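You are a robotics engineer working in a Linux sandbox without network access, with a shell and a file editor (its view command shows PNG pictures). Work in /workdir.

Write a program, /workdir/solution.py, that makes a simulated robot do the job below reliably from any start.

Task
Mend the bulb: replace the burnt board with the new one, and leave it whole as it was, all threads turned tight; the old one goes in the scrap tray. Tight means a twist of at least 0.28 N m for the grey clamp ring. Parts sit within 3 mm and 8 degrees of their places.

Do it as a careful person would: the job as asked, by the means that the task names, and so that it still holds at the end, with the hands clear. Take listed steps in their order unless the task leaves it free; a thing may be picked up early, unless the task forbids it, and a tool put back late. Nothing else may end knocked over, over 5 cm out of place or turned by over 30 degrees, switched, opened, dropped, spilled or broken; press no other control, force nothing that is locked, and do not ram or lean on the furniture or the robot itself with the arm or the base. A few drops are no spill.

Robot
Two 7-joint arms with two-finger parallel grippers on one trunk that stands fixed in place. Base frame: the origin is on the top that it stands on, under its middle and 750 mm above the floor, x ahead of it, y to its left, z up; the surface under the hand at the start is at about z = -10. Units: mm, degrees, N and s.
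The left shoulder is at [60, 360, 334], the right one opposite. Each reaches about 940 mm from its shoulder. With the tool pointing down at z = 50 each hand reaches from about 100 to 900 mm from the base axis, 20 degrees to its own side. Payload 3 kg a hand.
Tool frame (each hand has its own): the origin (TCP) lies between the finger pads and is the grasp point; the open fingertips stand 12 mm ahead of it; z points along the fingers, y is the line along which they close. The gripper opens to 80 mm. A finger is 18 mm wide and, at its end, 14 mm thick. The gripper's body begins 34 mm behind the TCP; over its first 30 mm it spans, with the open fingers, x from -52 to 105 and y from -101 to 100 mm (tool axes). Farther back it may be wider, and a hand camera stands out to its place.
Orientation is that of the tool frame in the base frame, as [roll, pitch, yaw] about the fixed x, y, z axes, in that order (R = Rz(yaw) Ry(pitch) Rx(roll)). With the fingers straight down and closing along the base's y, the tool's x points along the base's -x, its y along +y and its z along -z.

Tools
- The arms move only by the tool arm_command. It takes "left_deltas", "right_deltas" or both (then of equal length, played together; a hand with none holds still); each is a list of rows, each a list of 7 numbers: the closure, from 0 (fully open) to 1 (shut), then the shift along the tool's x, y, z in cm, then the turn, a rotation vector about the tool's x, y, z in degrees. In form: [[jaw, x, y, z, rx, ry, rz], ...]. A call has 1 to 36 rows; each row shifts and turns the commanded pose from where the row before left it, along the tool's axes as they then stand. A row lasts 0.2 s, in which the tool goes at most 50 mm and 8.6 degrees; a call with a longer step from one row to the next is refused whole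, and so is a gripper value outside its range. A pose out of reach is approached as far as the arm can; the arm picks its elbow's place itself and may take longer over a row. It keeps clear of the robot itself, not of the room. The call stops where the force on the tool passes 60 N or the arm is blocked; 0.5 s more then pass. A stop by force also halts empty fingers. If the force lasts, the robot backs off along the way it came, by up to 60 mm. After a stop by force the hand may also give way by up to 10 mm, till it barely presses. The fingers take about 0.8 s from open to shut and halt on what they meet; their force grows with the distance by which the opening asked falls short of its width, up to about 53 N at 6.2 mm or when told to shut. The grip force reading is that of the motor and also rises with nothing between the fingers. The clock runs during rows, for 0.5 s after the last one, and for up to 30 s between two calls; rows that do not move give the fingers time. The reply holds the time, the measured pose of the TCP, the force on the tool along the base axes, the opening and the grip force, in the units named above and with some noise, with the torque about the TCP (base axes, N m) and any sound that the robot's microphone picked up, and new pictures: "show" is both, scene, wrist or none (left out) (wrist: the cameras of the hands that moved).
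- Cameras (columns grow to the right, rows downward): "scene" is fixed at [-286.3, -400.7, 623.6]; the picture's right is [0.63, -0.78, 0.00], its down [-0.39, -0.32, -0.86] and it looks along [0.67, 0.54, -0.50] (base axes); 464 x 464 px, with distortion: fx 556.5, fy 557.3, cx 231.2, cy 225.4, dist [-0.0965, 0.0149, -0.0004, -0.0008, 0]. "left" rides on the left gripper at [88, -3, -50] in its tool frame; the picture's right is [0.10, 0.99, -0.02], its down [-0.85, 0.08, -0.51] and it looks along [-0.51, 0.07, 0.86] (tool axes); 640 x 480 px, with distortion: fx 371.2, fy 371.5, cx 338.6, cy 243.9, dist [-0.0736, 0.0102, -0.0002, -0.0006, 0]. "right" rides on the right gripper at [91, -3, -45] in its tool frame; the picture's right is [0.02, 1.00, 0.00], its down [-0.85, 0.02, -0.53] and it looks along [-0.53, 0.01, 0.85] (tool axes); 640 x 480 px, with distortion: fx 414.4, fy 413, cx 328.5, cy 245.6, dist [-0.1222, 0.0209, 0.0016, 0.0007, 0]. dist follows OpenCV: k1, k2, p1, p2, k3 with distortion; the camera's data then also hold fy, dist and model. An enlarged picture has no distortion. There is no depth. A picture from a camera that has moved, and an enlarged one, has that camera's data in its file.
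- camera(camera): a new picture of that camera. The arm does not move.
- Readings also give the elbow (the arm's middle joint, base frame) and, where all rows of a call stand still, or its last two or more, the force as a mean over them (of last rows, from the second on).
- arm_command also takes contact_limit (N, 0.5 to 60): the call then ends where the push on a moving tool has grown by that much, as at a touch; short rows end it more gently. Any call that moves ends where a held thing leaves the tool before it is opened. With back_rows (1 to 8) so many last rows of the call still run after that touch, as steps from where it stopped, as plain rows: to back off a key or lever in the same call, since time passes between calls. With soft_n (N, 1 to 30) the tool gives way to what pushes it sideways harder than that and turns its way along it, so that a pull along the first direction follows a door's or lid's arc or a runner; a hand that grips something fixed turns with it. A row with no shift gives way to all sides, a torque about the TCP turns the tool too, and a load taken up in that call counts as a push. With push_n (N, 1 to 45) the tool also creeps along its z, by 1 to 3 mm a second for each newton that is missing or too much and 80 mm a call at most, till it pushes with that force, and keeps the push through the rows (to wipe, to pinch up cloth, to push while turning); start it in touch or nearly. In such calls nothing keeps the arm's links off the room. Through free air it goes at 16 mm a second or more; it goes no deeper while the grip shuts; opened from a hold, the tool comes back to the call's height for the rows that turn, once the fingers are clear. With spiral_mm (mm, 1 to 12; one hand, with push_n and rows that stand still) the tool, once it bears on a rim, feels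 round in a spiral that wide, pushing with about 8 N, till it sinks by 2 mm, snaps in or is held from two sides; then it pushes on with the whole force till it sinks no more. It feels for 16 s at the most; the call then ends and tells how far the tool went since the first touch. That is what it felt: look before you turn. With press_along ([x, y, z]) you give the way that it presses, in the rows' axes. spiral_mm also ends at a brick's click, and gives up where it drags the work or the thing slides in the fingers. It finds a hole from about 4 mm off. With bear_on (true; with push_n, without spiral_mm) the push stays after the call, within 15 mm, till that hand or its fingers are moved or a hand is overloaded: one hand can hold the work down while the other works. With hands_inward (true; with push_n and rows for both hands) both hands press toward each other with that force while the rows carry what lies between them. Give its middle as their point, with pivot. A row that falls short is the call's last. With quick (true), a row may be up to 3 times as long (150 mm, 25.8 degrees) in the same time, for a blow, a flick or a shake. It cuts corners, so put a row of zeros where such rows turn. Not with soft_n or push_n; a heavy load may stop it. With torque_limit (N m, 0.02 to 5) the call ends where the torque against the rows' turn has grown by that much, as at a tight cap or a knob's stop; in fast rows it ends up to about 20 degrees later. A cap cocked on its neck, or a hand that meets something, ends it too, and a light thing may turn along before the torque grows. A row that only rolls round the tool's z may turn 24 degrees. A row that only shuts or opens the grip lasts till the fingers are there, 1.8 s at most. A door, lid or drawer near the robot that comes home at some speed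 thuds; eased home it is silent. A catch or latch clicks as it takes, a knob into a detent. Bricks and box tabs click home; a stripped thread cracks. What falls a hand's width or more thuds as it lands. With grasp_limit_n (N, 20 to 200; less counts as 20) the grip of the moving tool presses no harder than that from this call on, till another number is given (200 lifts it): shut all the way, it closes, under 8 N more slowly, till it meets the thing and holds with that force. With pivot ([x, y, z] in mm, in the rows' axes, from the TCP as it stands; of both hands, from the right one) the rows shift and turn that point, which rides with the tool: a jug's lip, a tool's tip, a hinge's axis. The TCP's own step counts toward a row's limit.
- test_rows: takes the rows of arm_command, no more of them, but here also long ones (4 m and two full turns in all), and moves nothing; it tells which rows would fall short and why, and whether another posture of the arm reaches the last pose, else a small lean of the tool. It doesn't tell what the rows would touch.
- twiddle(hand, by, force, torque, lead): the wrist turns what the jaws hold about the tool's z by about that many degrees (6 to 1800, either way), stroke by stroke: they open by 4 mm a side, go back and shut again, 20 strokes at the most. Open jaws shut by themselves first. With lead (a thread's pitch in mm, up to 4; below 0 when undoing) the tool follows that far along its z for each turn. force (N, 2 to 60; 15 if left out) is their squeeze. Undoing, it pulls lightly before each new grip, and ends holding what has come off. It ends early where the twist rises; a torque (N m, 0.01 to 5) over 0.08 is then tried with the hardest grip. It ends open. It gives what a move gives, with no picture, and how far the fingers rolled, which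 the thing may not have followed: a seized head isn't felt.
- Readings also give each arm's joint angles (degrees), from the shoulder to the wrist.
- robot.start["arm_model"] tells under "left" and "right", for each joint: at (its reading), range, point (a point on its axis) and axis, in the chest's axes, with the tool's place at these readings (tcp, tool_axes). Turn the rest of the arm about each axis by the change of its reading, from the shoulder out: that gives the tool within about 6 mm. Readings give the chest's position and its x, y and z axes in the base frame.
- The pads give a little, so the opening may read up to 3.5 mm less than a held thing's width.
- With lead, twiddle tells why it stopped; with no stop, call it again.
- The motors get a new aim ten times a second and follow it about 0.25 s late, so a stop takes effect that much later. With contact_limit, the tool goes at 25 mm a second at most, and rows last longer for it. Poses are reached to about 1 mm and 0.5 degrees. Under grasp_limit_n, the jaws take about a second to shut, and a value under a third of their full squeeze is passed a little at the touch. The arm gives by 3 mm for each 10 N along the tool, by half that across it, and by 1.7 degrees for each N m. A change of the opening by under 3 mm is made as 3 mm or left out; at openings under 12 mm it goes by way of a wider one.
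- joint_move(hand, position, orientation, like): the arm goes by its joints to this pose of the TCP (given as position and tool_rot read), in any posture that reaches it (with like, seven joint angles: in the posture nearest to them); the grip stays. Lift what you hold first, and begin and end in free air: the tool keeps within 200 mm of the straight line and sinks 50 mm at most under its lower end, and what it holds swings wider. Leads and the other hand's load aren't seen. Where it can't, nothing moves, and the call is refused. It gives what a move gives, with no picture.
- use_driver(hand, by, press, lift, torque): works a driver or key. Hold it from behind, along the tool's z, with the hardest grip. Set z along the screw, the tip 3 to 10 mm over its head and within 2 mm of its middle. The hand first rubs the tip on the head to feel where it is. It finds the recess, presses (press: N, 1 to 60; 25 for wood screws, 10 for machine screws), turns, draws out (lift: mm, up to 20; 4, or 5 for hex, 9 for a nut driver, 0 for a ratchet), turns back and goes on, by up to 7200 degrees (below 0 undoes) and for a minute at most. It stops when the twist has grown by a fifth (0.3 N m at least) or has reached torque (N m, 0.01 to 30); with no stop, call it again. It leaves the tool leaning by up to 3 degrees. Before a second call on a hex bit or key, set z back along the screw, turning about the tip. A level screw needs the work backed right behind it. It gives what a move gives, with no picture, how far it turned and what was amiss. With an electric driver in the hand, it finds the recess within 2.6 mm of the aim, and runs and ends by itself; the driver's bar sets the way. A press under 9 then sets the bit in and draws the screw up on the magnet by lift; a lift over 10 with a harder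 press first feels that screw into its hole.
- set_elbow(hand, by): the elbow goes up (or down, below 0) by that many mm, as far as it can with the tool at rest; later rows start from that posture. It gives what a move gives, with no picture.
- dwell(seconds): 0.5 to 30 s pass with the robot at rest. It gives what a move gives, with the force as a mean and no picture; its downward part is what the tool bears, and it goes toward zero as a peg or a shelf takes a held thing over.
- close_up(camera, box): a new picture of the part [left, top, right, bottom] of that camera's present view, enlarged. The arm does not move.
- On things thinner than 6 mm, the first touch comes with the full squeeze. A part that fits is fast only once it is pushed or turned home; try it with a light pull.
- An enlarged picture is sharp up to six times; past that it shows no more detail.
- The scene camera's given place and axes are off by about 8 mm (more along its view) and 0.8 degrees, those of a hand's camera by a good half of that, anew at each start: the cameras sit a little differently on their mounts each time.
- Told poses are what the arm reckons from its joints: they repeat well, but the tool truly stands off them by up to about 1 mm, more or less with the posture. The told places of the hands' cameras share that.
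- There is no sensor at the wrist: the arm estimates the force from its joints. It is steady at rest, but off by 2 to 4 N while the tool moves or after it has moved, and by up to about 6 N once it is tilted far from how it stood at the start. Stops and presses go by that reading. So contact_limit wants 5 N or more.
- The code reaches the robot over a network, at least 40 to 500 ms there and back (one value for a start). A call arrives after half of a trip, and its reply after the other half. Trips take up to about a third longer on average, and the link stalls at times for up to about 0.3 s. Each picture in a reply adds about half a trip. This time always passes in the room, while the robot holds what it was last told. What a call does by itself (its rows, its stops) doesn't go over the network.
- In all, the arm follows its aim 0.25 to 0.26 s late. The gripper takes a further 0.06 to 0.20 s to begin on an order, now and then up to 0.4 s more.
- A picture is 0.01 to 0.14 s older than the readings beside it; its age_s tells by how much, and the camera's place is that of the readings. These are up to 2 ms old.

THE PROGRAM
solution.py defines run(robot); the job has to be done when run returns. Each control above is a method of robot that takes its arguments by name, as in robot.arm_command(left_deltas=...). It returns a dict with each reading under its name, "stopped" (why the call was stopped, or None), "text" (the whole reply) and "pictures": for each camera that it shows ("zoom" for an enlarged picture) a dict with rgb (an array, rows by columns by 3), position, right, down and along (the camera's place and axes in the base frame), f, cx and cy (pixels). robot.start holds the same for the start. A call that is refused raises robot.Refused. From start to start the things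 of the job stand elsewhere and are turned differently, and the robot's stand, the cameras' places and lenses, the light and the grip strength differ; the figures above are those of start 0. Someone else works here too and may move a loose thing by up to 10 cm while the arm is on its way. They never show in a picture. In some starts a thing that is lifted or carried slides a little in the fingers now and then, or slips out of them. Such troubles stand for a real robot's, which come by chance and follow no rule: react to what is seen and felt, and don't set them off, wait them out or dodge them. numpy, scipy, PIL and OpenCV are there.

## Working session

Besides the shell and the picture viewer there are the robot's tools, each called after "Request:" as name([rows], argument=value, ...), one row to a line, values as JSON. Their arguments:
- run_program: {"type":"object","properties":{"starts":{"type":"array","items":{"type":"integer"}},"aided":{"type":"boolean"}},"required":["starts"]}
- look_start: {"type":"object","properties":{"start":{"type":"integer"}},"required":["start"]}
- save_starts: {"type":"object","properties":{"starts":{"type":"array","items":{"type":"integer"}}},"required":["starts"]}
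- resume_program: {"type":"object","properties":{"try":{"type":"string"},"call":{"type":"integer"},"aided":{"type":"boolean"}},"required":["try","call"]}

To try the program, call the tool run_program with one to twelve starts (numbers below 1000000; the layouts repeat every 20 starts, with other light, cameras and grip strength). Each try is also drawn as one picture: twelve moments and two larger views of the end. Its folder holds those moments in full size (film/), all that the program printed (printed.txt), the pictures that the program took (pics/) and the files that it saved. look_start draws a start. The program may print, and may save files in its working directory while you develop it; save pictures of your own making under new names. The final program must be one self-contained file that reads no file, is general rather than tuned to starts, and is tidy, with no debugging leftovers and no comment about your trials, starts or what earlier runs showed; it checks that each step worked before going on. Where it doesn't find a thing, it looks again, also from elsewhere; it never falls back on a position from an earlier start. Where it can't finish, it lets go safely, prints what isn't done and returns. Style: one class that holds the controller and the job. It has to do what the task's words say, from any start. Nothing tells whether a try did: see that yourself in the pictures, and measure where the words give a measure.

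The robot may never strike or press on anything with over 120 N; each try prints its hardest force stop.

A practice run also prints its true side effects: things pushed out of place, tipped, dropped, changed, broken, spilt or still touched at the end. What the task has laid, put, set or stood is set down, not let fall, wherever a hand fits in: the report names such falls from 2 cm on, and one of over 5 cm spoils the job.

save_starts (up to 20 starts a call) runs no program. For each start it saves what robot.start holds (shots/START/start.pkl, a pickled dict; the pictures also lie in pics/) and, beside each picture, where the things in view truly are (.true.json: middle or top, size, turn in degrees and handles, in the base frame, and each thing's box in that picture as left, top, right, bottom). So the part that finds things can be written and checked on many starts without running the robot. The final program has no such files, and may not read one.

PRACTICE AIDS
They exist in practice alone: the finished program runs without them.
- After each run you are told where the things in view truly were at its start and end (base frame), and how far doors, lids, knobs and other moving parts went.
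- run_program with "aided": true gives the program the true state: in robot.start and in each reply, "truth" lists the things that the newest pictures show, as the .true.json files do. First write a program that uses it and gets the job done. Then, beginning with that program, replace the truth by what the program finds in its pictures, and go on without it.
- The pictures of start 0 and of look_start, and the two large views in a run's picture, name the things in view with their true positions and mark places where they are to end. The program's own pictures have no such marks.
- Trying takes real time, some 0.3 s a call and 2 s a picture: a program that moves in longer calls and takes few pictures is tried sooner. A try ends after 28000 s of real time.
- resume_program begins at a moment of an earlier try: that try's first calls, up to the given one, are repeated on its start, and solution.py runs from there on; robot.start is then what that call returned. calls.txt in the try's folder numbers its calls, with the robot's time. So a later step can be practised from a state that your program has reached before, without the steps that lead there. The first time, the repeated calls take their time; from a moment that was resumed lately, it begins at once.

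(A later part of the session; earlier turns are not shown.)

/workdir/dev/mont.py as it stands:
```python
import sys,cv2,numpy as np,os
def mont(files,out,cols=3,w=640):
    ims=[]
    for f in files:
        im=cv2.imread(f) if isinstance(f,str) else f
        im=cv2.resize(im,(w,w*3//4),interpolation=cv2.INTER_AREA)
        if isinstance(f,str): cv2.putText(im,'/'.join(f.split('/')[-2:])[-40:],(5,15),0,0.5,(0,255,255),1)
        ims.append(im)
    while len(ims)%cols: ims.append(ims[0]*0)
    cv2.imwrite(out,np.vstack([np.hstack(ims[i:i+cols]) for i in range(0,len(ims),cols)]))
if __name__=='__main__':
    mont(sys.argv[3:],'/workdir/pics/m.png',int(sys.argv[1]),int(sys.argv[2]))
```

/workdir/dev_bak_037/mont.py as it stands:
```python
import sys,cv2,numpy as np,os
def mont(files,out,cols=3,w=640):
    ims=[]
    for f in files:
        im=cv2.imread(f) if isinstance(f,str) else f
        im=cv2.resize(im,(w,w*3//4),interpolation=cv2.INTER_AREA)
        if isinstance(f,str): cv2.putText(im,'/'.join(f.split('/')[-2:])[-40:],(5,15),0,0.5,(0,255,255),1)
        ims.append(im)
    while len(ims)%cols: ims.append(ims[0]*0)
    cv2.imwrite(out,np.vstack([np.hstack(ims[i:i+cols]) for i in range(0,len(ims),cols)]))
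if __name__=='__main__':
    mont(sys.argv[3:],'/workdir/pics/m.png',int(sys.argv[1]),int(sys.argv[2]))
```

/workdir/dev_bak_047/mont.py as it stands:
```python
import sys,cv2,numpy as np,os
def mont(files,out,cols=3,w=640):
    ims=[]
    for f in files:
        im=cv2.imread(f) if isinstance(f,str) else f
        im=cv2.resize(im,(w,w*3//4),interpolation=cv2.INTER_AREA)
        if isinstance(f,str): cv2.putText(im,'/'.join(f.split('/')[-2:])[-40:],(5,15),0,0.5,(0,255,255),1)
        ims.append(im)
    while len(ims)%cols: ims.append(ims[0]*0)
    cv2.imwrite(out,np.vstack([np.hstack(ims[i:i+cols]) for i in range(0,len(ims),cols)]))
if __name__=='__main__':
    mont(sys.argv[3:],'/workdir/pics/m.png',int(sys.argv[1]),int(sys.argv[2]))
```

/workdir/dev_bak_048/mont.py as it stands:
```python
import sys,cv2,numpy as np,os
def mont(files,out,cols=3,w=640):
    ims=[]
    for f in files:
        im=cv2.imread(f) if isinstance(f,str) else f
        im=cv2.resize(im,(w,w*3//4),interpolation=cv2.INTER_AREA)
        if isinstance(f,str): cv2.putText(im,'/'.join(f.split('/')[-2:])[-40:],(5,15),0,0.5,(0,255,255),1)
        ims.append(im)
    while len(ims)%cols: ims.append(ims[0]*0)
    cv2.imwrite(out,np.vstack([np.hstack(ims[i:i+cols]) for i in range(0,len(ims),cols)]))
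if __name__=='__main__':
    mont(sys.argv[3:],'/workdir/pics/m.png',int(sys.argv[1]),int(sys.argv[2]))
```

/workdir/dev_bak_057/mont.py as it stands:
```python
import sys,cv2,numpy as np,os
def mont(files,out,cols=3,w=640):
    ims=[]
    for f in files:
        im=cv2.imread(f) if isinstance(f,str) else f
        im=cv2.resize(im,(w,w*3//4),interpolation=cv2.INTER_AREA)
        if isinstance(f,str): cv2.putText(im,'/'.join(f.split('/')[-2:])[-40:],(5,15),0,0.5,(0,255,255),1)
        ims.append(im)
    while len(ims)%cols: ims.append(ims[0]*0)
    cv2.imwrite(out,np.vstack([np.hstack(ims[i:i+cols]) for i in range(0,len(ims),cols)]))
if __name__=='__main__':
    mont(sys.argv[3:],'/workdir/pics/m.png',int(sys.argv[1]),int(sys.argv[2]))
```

View /workdir/pics/m.png

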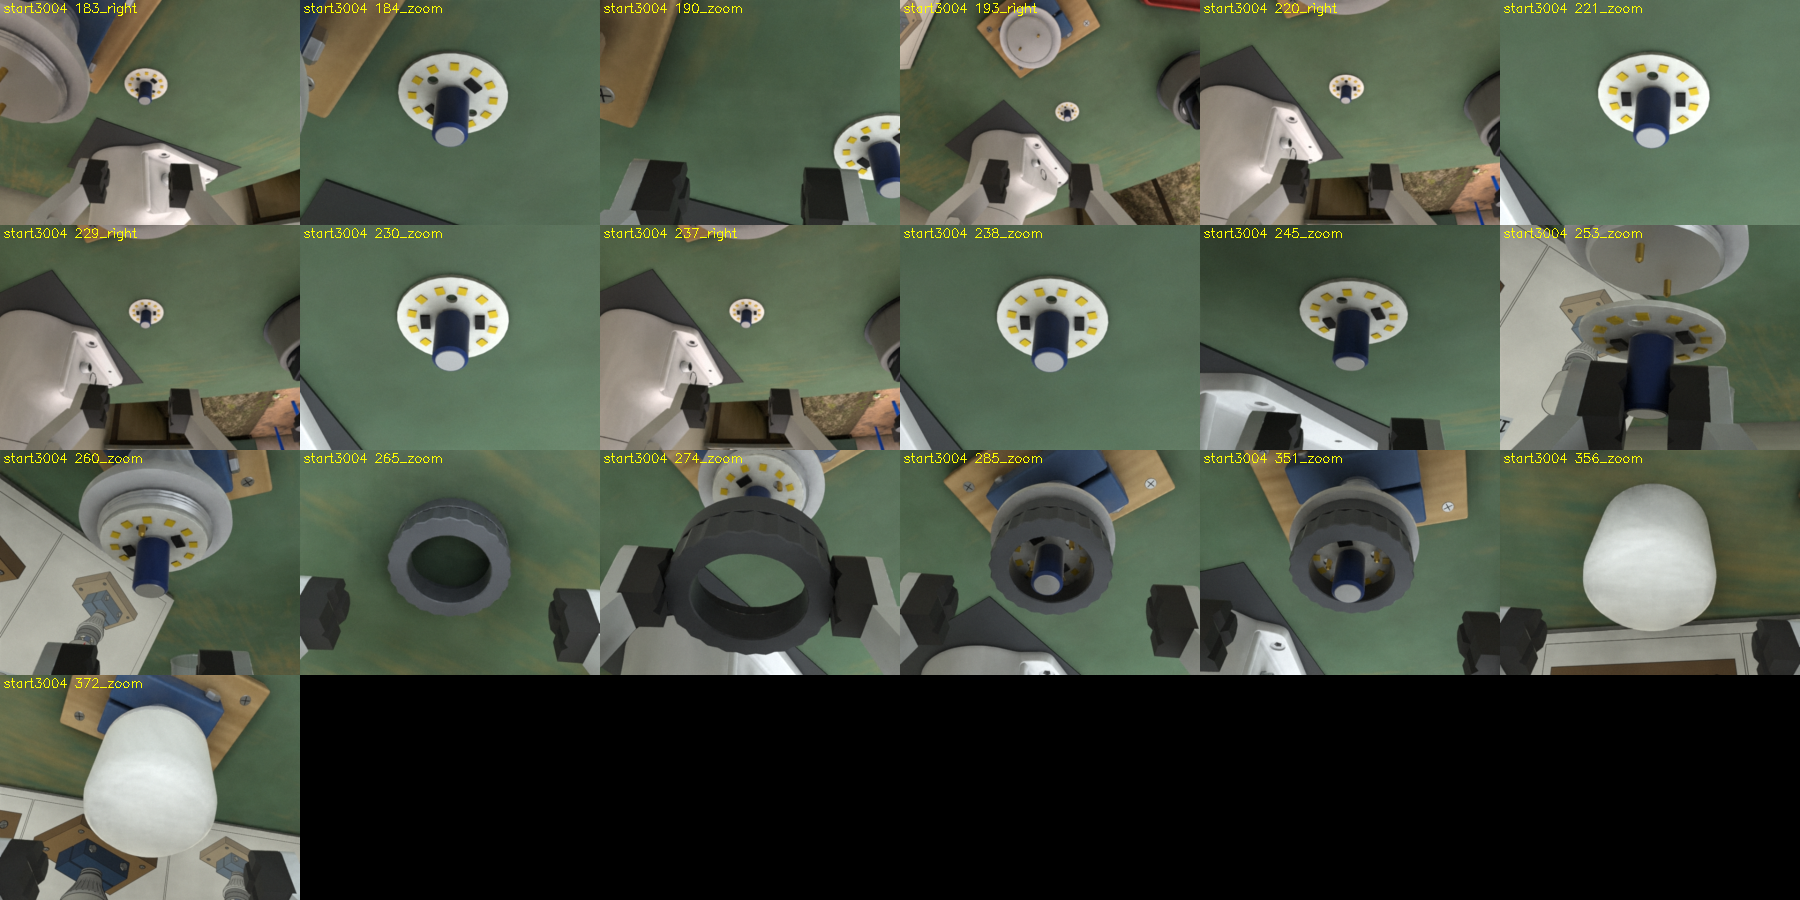

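Request:
run_program(starts=[3010,3011,3012,3013,3014,3015,3016,3017,3018,3019])

```text
start 3010: the program ran to its end; ended at 535 s after 284 calls; force stops 0; side effects: none; picture: runs/058_start3010/film.png
truly, at the start (base frame, mm): new board middle [307.0, 162.0, 11.0], turned -83.0 degrees; white bulb dome middle [342.0, 273.0, 112.0], turned -84.0 degrees; scrap tray top [370.0, -30.0, 3.0], turned -70.0 degrees; spray bottle middle [539.0, 60.0, 134.0], turned 14.0 degrees; leaflet middle [519.0, 391.0, 123.0], turned -74.0 degrees; scrap tray middle [370.0, -30.0, 12.0], turned -70.0 degrees; frosted plastic cup middle [513.0, -218.0, 62.0], turned -19.0 degrees
truly, at the end (base frame, mm): new board middle [342.0, 273.0, 104.0], turned -84.0 degrees; white bulb dome middle [342.0, 273.0, 112.0], turned -85.0 degrees; burnt board middle [371.0, -29.0, 15.0], turned -88.0 degrees; scrap tray top [370.0, -30.0, 3.0], turned -70.0 degrees; spray bottle middle [539.0, 60.0, 134.0], turned 14.0 degrees; scrap tray middle [370.0, -30.0, 12.0], turned -70.0 degrees; frosted plastic cup middle [513.0, -218.0, 62.0], turned -19.0 degrees
The bulb is mended and the burnt board is in the scrap tray.

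start 3011: the program ran to its end; ended at 518 s after 280 calls; force stops 0; side effects: none; picture: runs/058_start3011/film.png
truly, at the start (base frame, mm): new board middle [358.0, -70.0, 3.0], turned 74.0 degrees; white bulb dome middle [292.0, 78.0, 96.0], turned -87.0 degrees; scrap tray top [182.0, -15.0, -3.0], turned -130.0 degrees; leaflet middle [568.0, -22.0, 124.0], turned -85.0 degrees; frosted plastic cup middle [549.0, -348.0, 56.0], turned 170.0 degrees; spray bottle middle [351.0, -362.0, 128.0], turned -100.0 degrees
truly, at the end (base frame, mm): white bulb dome middle [292.0, 78.0, 96.0], turned -88.0 degrees; burnt board middle [182.0, -15.0, 7.0], turned 13.0 degrees; scrap tray top [182.0, -15.0, -3.0], turned -130.0 degrees; leaflet middle [568.0, -22.0, 124.0], turned -85.0 degrees; scrap tray middle [182.0, -15.0, 5.0], turned -130.0 degrees
The bulb is mended and the burnt board is in the scrap tray.

start 3012: the program ran to its end; ended at 505 s after 301 calls; force stops 0; side effects: none; picture: runs/058_start3012/film.png
truly, at the start (base frame, mm): new board middle [215.0, 12.0, 7.0], turned 19.0 degrees; white bulb dome middle [201.0, 126.0, 96.0], turned -85.0 degrees; scrap tray top [168.0, -100.0, 1.0], turned 43.0 degrees; leaflet middle [415.0, 111.0, 121.0], turned -91.0 degrees
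truly, at the end (base frame, mm): white bulb dome middle [201.0, 126.0, 96.0], turned -83.0 degrees; burnt board middle [168.0, -95.0, 11.0], turned -1.0 degrees; scrap tray top [168.0, -99.0, 1.0], turned 43.0 degrees; leaflet middle [415.0, 111.0, 121.0], turned -91.0 degrees; scrap tray middle [168.0, -99.0, 8.0], turned 43.0 degrees
The bulb is mended and the burnt board is in the scrap tray.

start 3013: the program ran to its end; ended at 571 s after 301 calls; force stops 0; side effects: none; picture: runs/058_start3013/film.png
truly, at the start (base frame, mm): new board middle [136.0, 31.0, 8.0], turned 91.0 degrees; white bulb dome middle [279.0, 129.0, 100.0], turned -88.0 degrees; scrap tray top [290.0, -54.0, 2.0], turned 162.0 degrees; leaflet middle [446.0, 241.0, 121.0], turned -88.0 degrees; scrap tray middle [290.0, -54.0, 11.0], turned 162.0 degrees
truly, at the end (base frame, mm): white bulb dome middle [279.0, 129.0, 100.0], turned -90.0 degrees; burnt board middle [290.0, -51.0, 12.0], turned -88.0 degrees; scrap tray top [290.0, -54.0, 2.0], turned 162.0 degrees; scrap tray middle [290.0, -54.0, 11.0], turned 162.0 degrees; leaflet middle [446.0, 241.0, 121.0], turned -88.0 degrees
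The bulb is mended and the burnt board is in the scrap tray.

start 3014: the program ran to its end; ended at 611 s after 311 calls; force stops 0; side effects: none; picture: runs/058_start3014/film.png
truly, at the start (base frame, mm): new board middle [257.0, -37.0, 2.0], turned 28.0 degrees; white bulb dome middle [234.0, 158.0, 93.0], turned -92.0 degrees; scrap tray top [121.0, -10.0, -4.0], turned -166.0 degrees; leaflet middle [485.0, 121.0, 118.0], turned -89.0 degrees
truly, at the end (base frame, mm): white bulb dome middle [234.0, 158.0, 93.0], turned -93.0 degrees; burnt board middle [119.0, -11.0, 6.0], turned 28.0 degrees; scrap tray top [121.0, -10.0, -4.0], turned -166.0 degrees; leaflet middle [485.0, 121.0, 118.0], turned -89.0 degrees; scrap tray middle [121.0, -10.0, 4.0], turned -166.0 degrees
The bulb is mended and the burnt board is in the scrap tray.

start 3015: the program ran to its end; ended at 506 s after 282 calls; force stops 0; side effects: none; picture: runs/058_start3015/film.png
truly, at the start (base frame, mm): white bulb dome middle [314.0, 143.0, 102.0], turned -86.0 degrees; scrap tray top [405.0, 21.0, -6.0], turned -96.0 degrees; spray bottle middle [588.0, -208.0, 125.0], turned 151.0 degrees; leaflet middle [575.0, 181.0, 124.0], turned -87.0 degrees; copper armature middle [358.0, 289.0, 46.0], turned 149.0 degrees; scrap tray middle [405.0, 21.0, 2.0], turned -96.0 degrees
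truly, at the end (base frame, mm): white bulb dome middle [314.0, 143.0, 102.0], turned -86.0 degrees; burnt board middle [406.0, 22.0, 5.0], turned -86.0 degrees; scrap tray top [406.0, 22.0, -6.0], turned -96.0 degrees; scrap tray middle [406.0, 22.0, 2.0], turned -96.0 degrees; leaflet middle [575.0, 181.0, 124.0], turned -87.0 degrees; copper armature middle [358.0, 289.0, 46.0], turned 149.0 degrees; spray bottle middle [588.0, -208.0, 125.0], turned 151.0 degrees
The bulb is mended and the burnt board is in the scrap tray.

start 3016: the program ran to its end; ended at 588 s after 301 calls; force stops 0; side effects: none; picture: runs/058_start3016/film.png
truly, at the start (base frame, mm): new board middle [350.0, -62.0, 6.0], turned 2.0 degrees; white bulb dome middle [233.0, 148.0, 102.0], turned -90.0 degrees; scrap tray top [182.0, -143.0, -1.0], turned 17.0 degrees; leaflet middle [395.0, 194.0, 118.0], turned -96.0 degrees; scrap tray middle [182.0, -143.0, 7.0], turned 17.0 degrees
truly, at the end (base frame, mm): white bulb dome middle [233.0, 148.0, 102.0], turned -89.0 degrees; burnt board middle [182.0, -140.0, 10.0], turned -29.0 degrees; scrap tray top [182.0, -143.0, -1.0], turned 17.0 degrees; leaflet middle [395.0, 194.0, 118.0], turned -96.0 degrees; scrap tray middle [182.0, -143.0, 7.0], turned 17.0 degrees
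The bulb is mended and the burnt board is in the scrap tray.

start 3017: the program ran to its end; ended at 585 s after 343 calls; force stops 0; side effects: none; picture: runs/058_start3017/film.png
truly, at the start (base frame, mm): new board middle [267.0, 104.0, 9.0], turned 14.0 degrees; white bulb dome middle [331.0, 192.0, 99.0], turned -95.0 degrees; scrap tray top [330.0, -80.0, 4.0], turned -106.0 degrees; spray bottle middle [418.0, 648.0, 134.0], turned 136.0 degrees; leaflet middle [562.0, 241.0, 139.0], turned -102.0 degrees; copper armature middle [369.0, 347.0, 50.0], turned -100.0 degrees; scrap tray middle [330.0, -80.0, 12.0], turned -106.0 degrees
truly, at the end (base frame, mm): white bulb dome middle [331.0, 192.0, 99.0], turned -94.0 degrees; burnt board middle [332.0, -79.0, 14.0], turned -95.0 degrees; scrap tray top [330.0, -80.0, 4.0], turned -106.0 degrees; scrap tray middle [330.0, -80.0, 12.0], turned -106.0 degrees; leaflet middle [562.0, 241.0, 139.0], turned -102.0 degrees
The bulb is mended and the burnt board is in the scrap tray.

start 3018: the program ran to its end; ended at 551 s after 318 calls; force stops 0; side effects: none; picture: runs/058_start3018/film.png
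truly, at the start (base frame, mm): new board middle [235.0, -100.0, 3.0], turned -179.0 degrees; white bulb dome middle [245.0, 66.0, 95.0], turned -90.0 degrees; leaflet middle [430.0, 79.0, 129.0], turned -100.0 degrees; scrap tray middle [259.0, -235.0, 4.0], turned -90.0 degrees
truly, at the end (base frame, mm): white bulb dome middle [245.0, 66.0, 95.0], turned -91.0 degrees; burnt board middle [263.0, -235.0, 7.0], turned -92.0 degrees; scrap tray top [260.0, -235.0, -4.0], turned -90.0 degrees; leaflet middle [430.0, 79.0, 129.0], turned -100.0 degrees; scrap tray middle [260.0, -235.0, 4.0], turned -90.0 degrees
The bulb is mended and the burnt board is in the scrap tray.

start 3019: the program ran to its end; ended at 573 s after 321 calls; force stops 0; side effects: none; picture: runs/058_start3019/film.png
truly, at the start (base frame, mm): new board middle [204.0, -117.0, 4.0], turned -104.0 degrees; white bulb dome middle [326.0, 74.0, 100.0], turned -86.0 degrees; scrap tray top [394.0, -65.0, -3.0], turned -75.0 degrees; leaflet middle [575.0, 142.0, 135.0], turned -85.0 degrees; copper armature middle [422.0, -262.0, 46.0], turned 93.0 degrees; scrap tray middle [394.0, -65.0, 5.0], turned -75.0 degrees; cooling fan middle [395.0, -493.0, 4.0], turned -142.0 degrees
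truly, at the end (base frame, mm): white bulb dome middle [326.0, 74.0, 100.0], turned -86.0 degrees; burnt board middle [394.0, -65.0, 8.0], turned -83.0 degrees; scrap tray top [394.0, -65.0, -3.0], turned -75.0 degrees; scrap tray middle [394.0, -65.0, 5.0], turned -75.0 degrees; leaflet middle [575.0, 142.0, 135.0], turned -85.0 degrees; copper armature middle [422.0, -262.0, 46.0], turned 93.0 degrees
The bulb is mended and the burnt board is in the scrap tray.
```

```bash
cd /workdir/dev; python3 - <<'E'
import glob,cv2,json,numpy as np
from mont import mont
ims=[]
for r in sorted(glob.glob('/workdir/runs/05[78]_*')):
    z=sorted(glob.glob(r+'/pics/*_zoom.png')); n=np.array([int(f.split('/')[-1][:3]) for f in z])
    gaps=np.flatnonzero(np.diff(n)>38); i=gaps[-1]+1   # first close-up after the long run of screwing calls
    for j,tag in ((i-4,'board'),(i,'ring')):
        im=cv2.resize(cv2.imread(z[j]),(240,180),interpolation=cv2.INTER_AREA); cv2.putText(im,f'{r[-4:]} {tag} {n[j]}',(3,12),0,0.42,(0,255,255),1); ims.append(im)
mont(ims,'/workdir/pics/m.png',8,240)
E
md5sum ../solution.py ../runs/058_start3019/solution.py ../runs/057_start3000/solution.py; cat ../runs/05[78]*/printed.txt | sort | uniq -c
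```

```text
f9a272fc537fe4c5c69f1d31934f2132  ../solution.py
f9a272fc537fe4c5c69f1d31934f2132  ../runs/058_start3019/solution.py
f9a272fc537fe4c5c69f1d31934f2132  ../runs/057_start3000/solution.py
      3 Mishap: the hand finds no free way
     20 The bulb is mended and the burnt board is in the scrap tray.
```

View /workdir/pics/m.png

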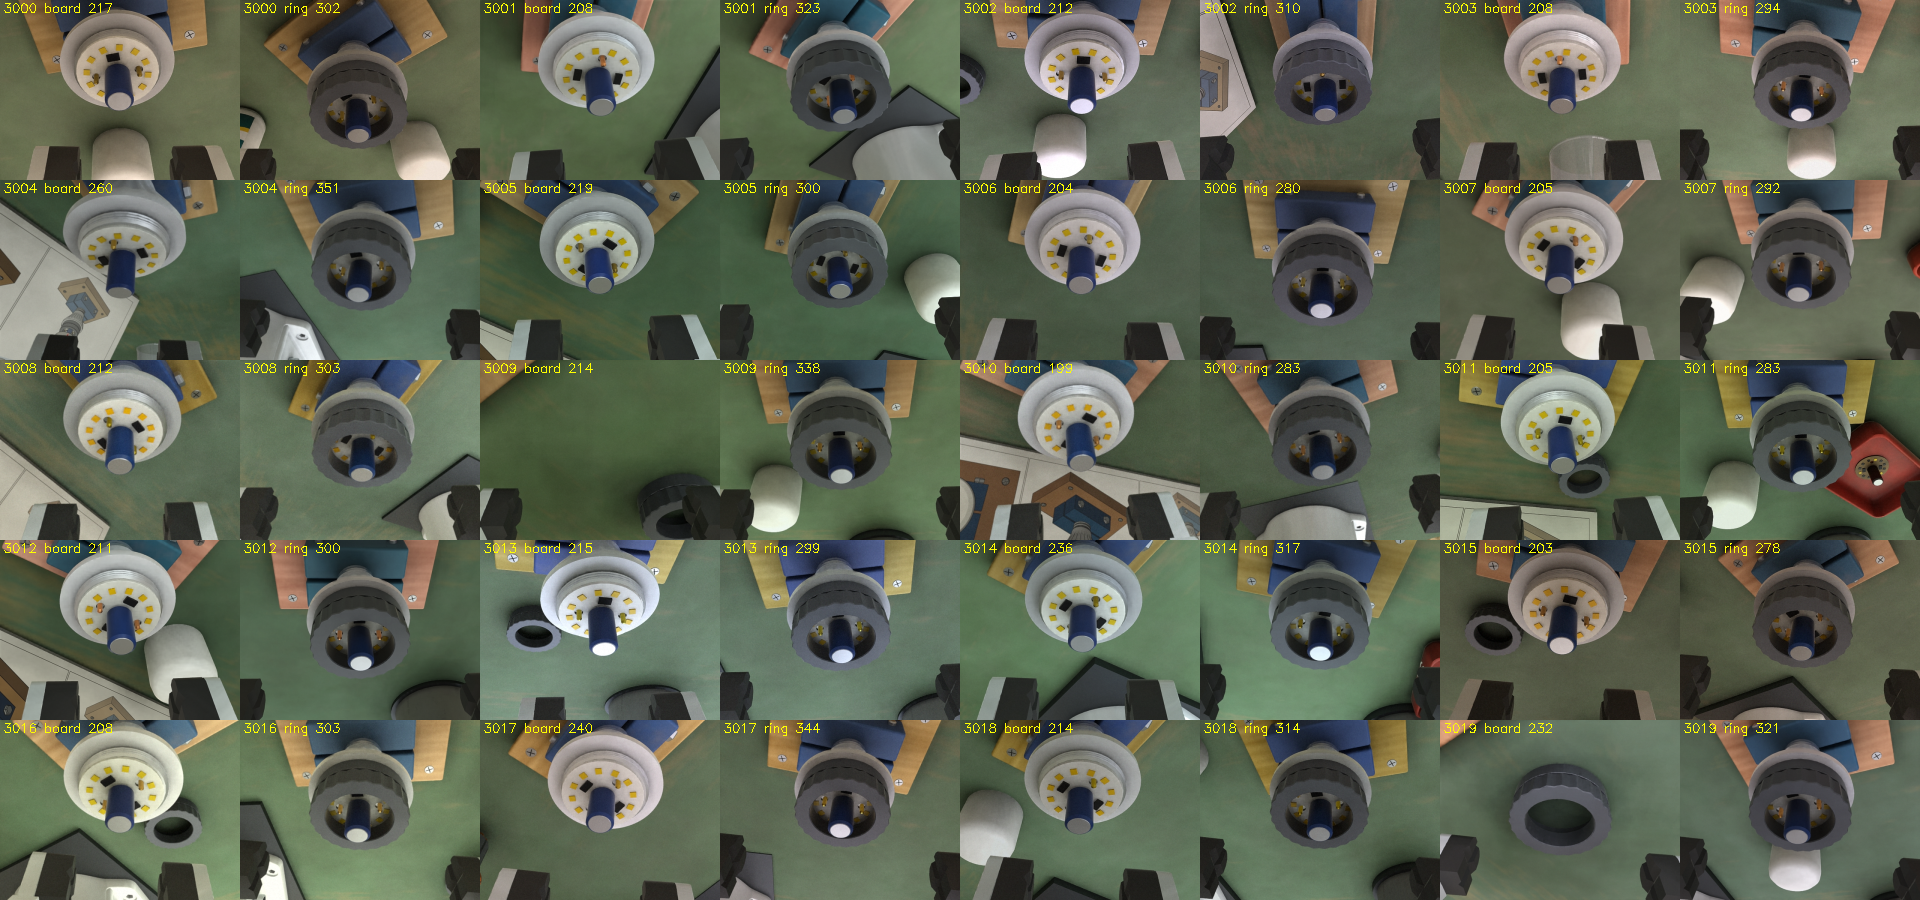

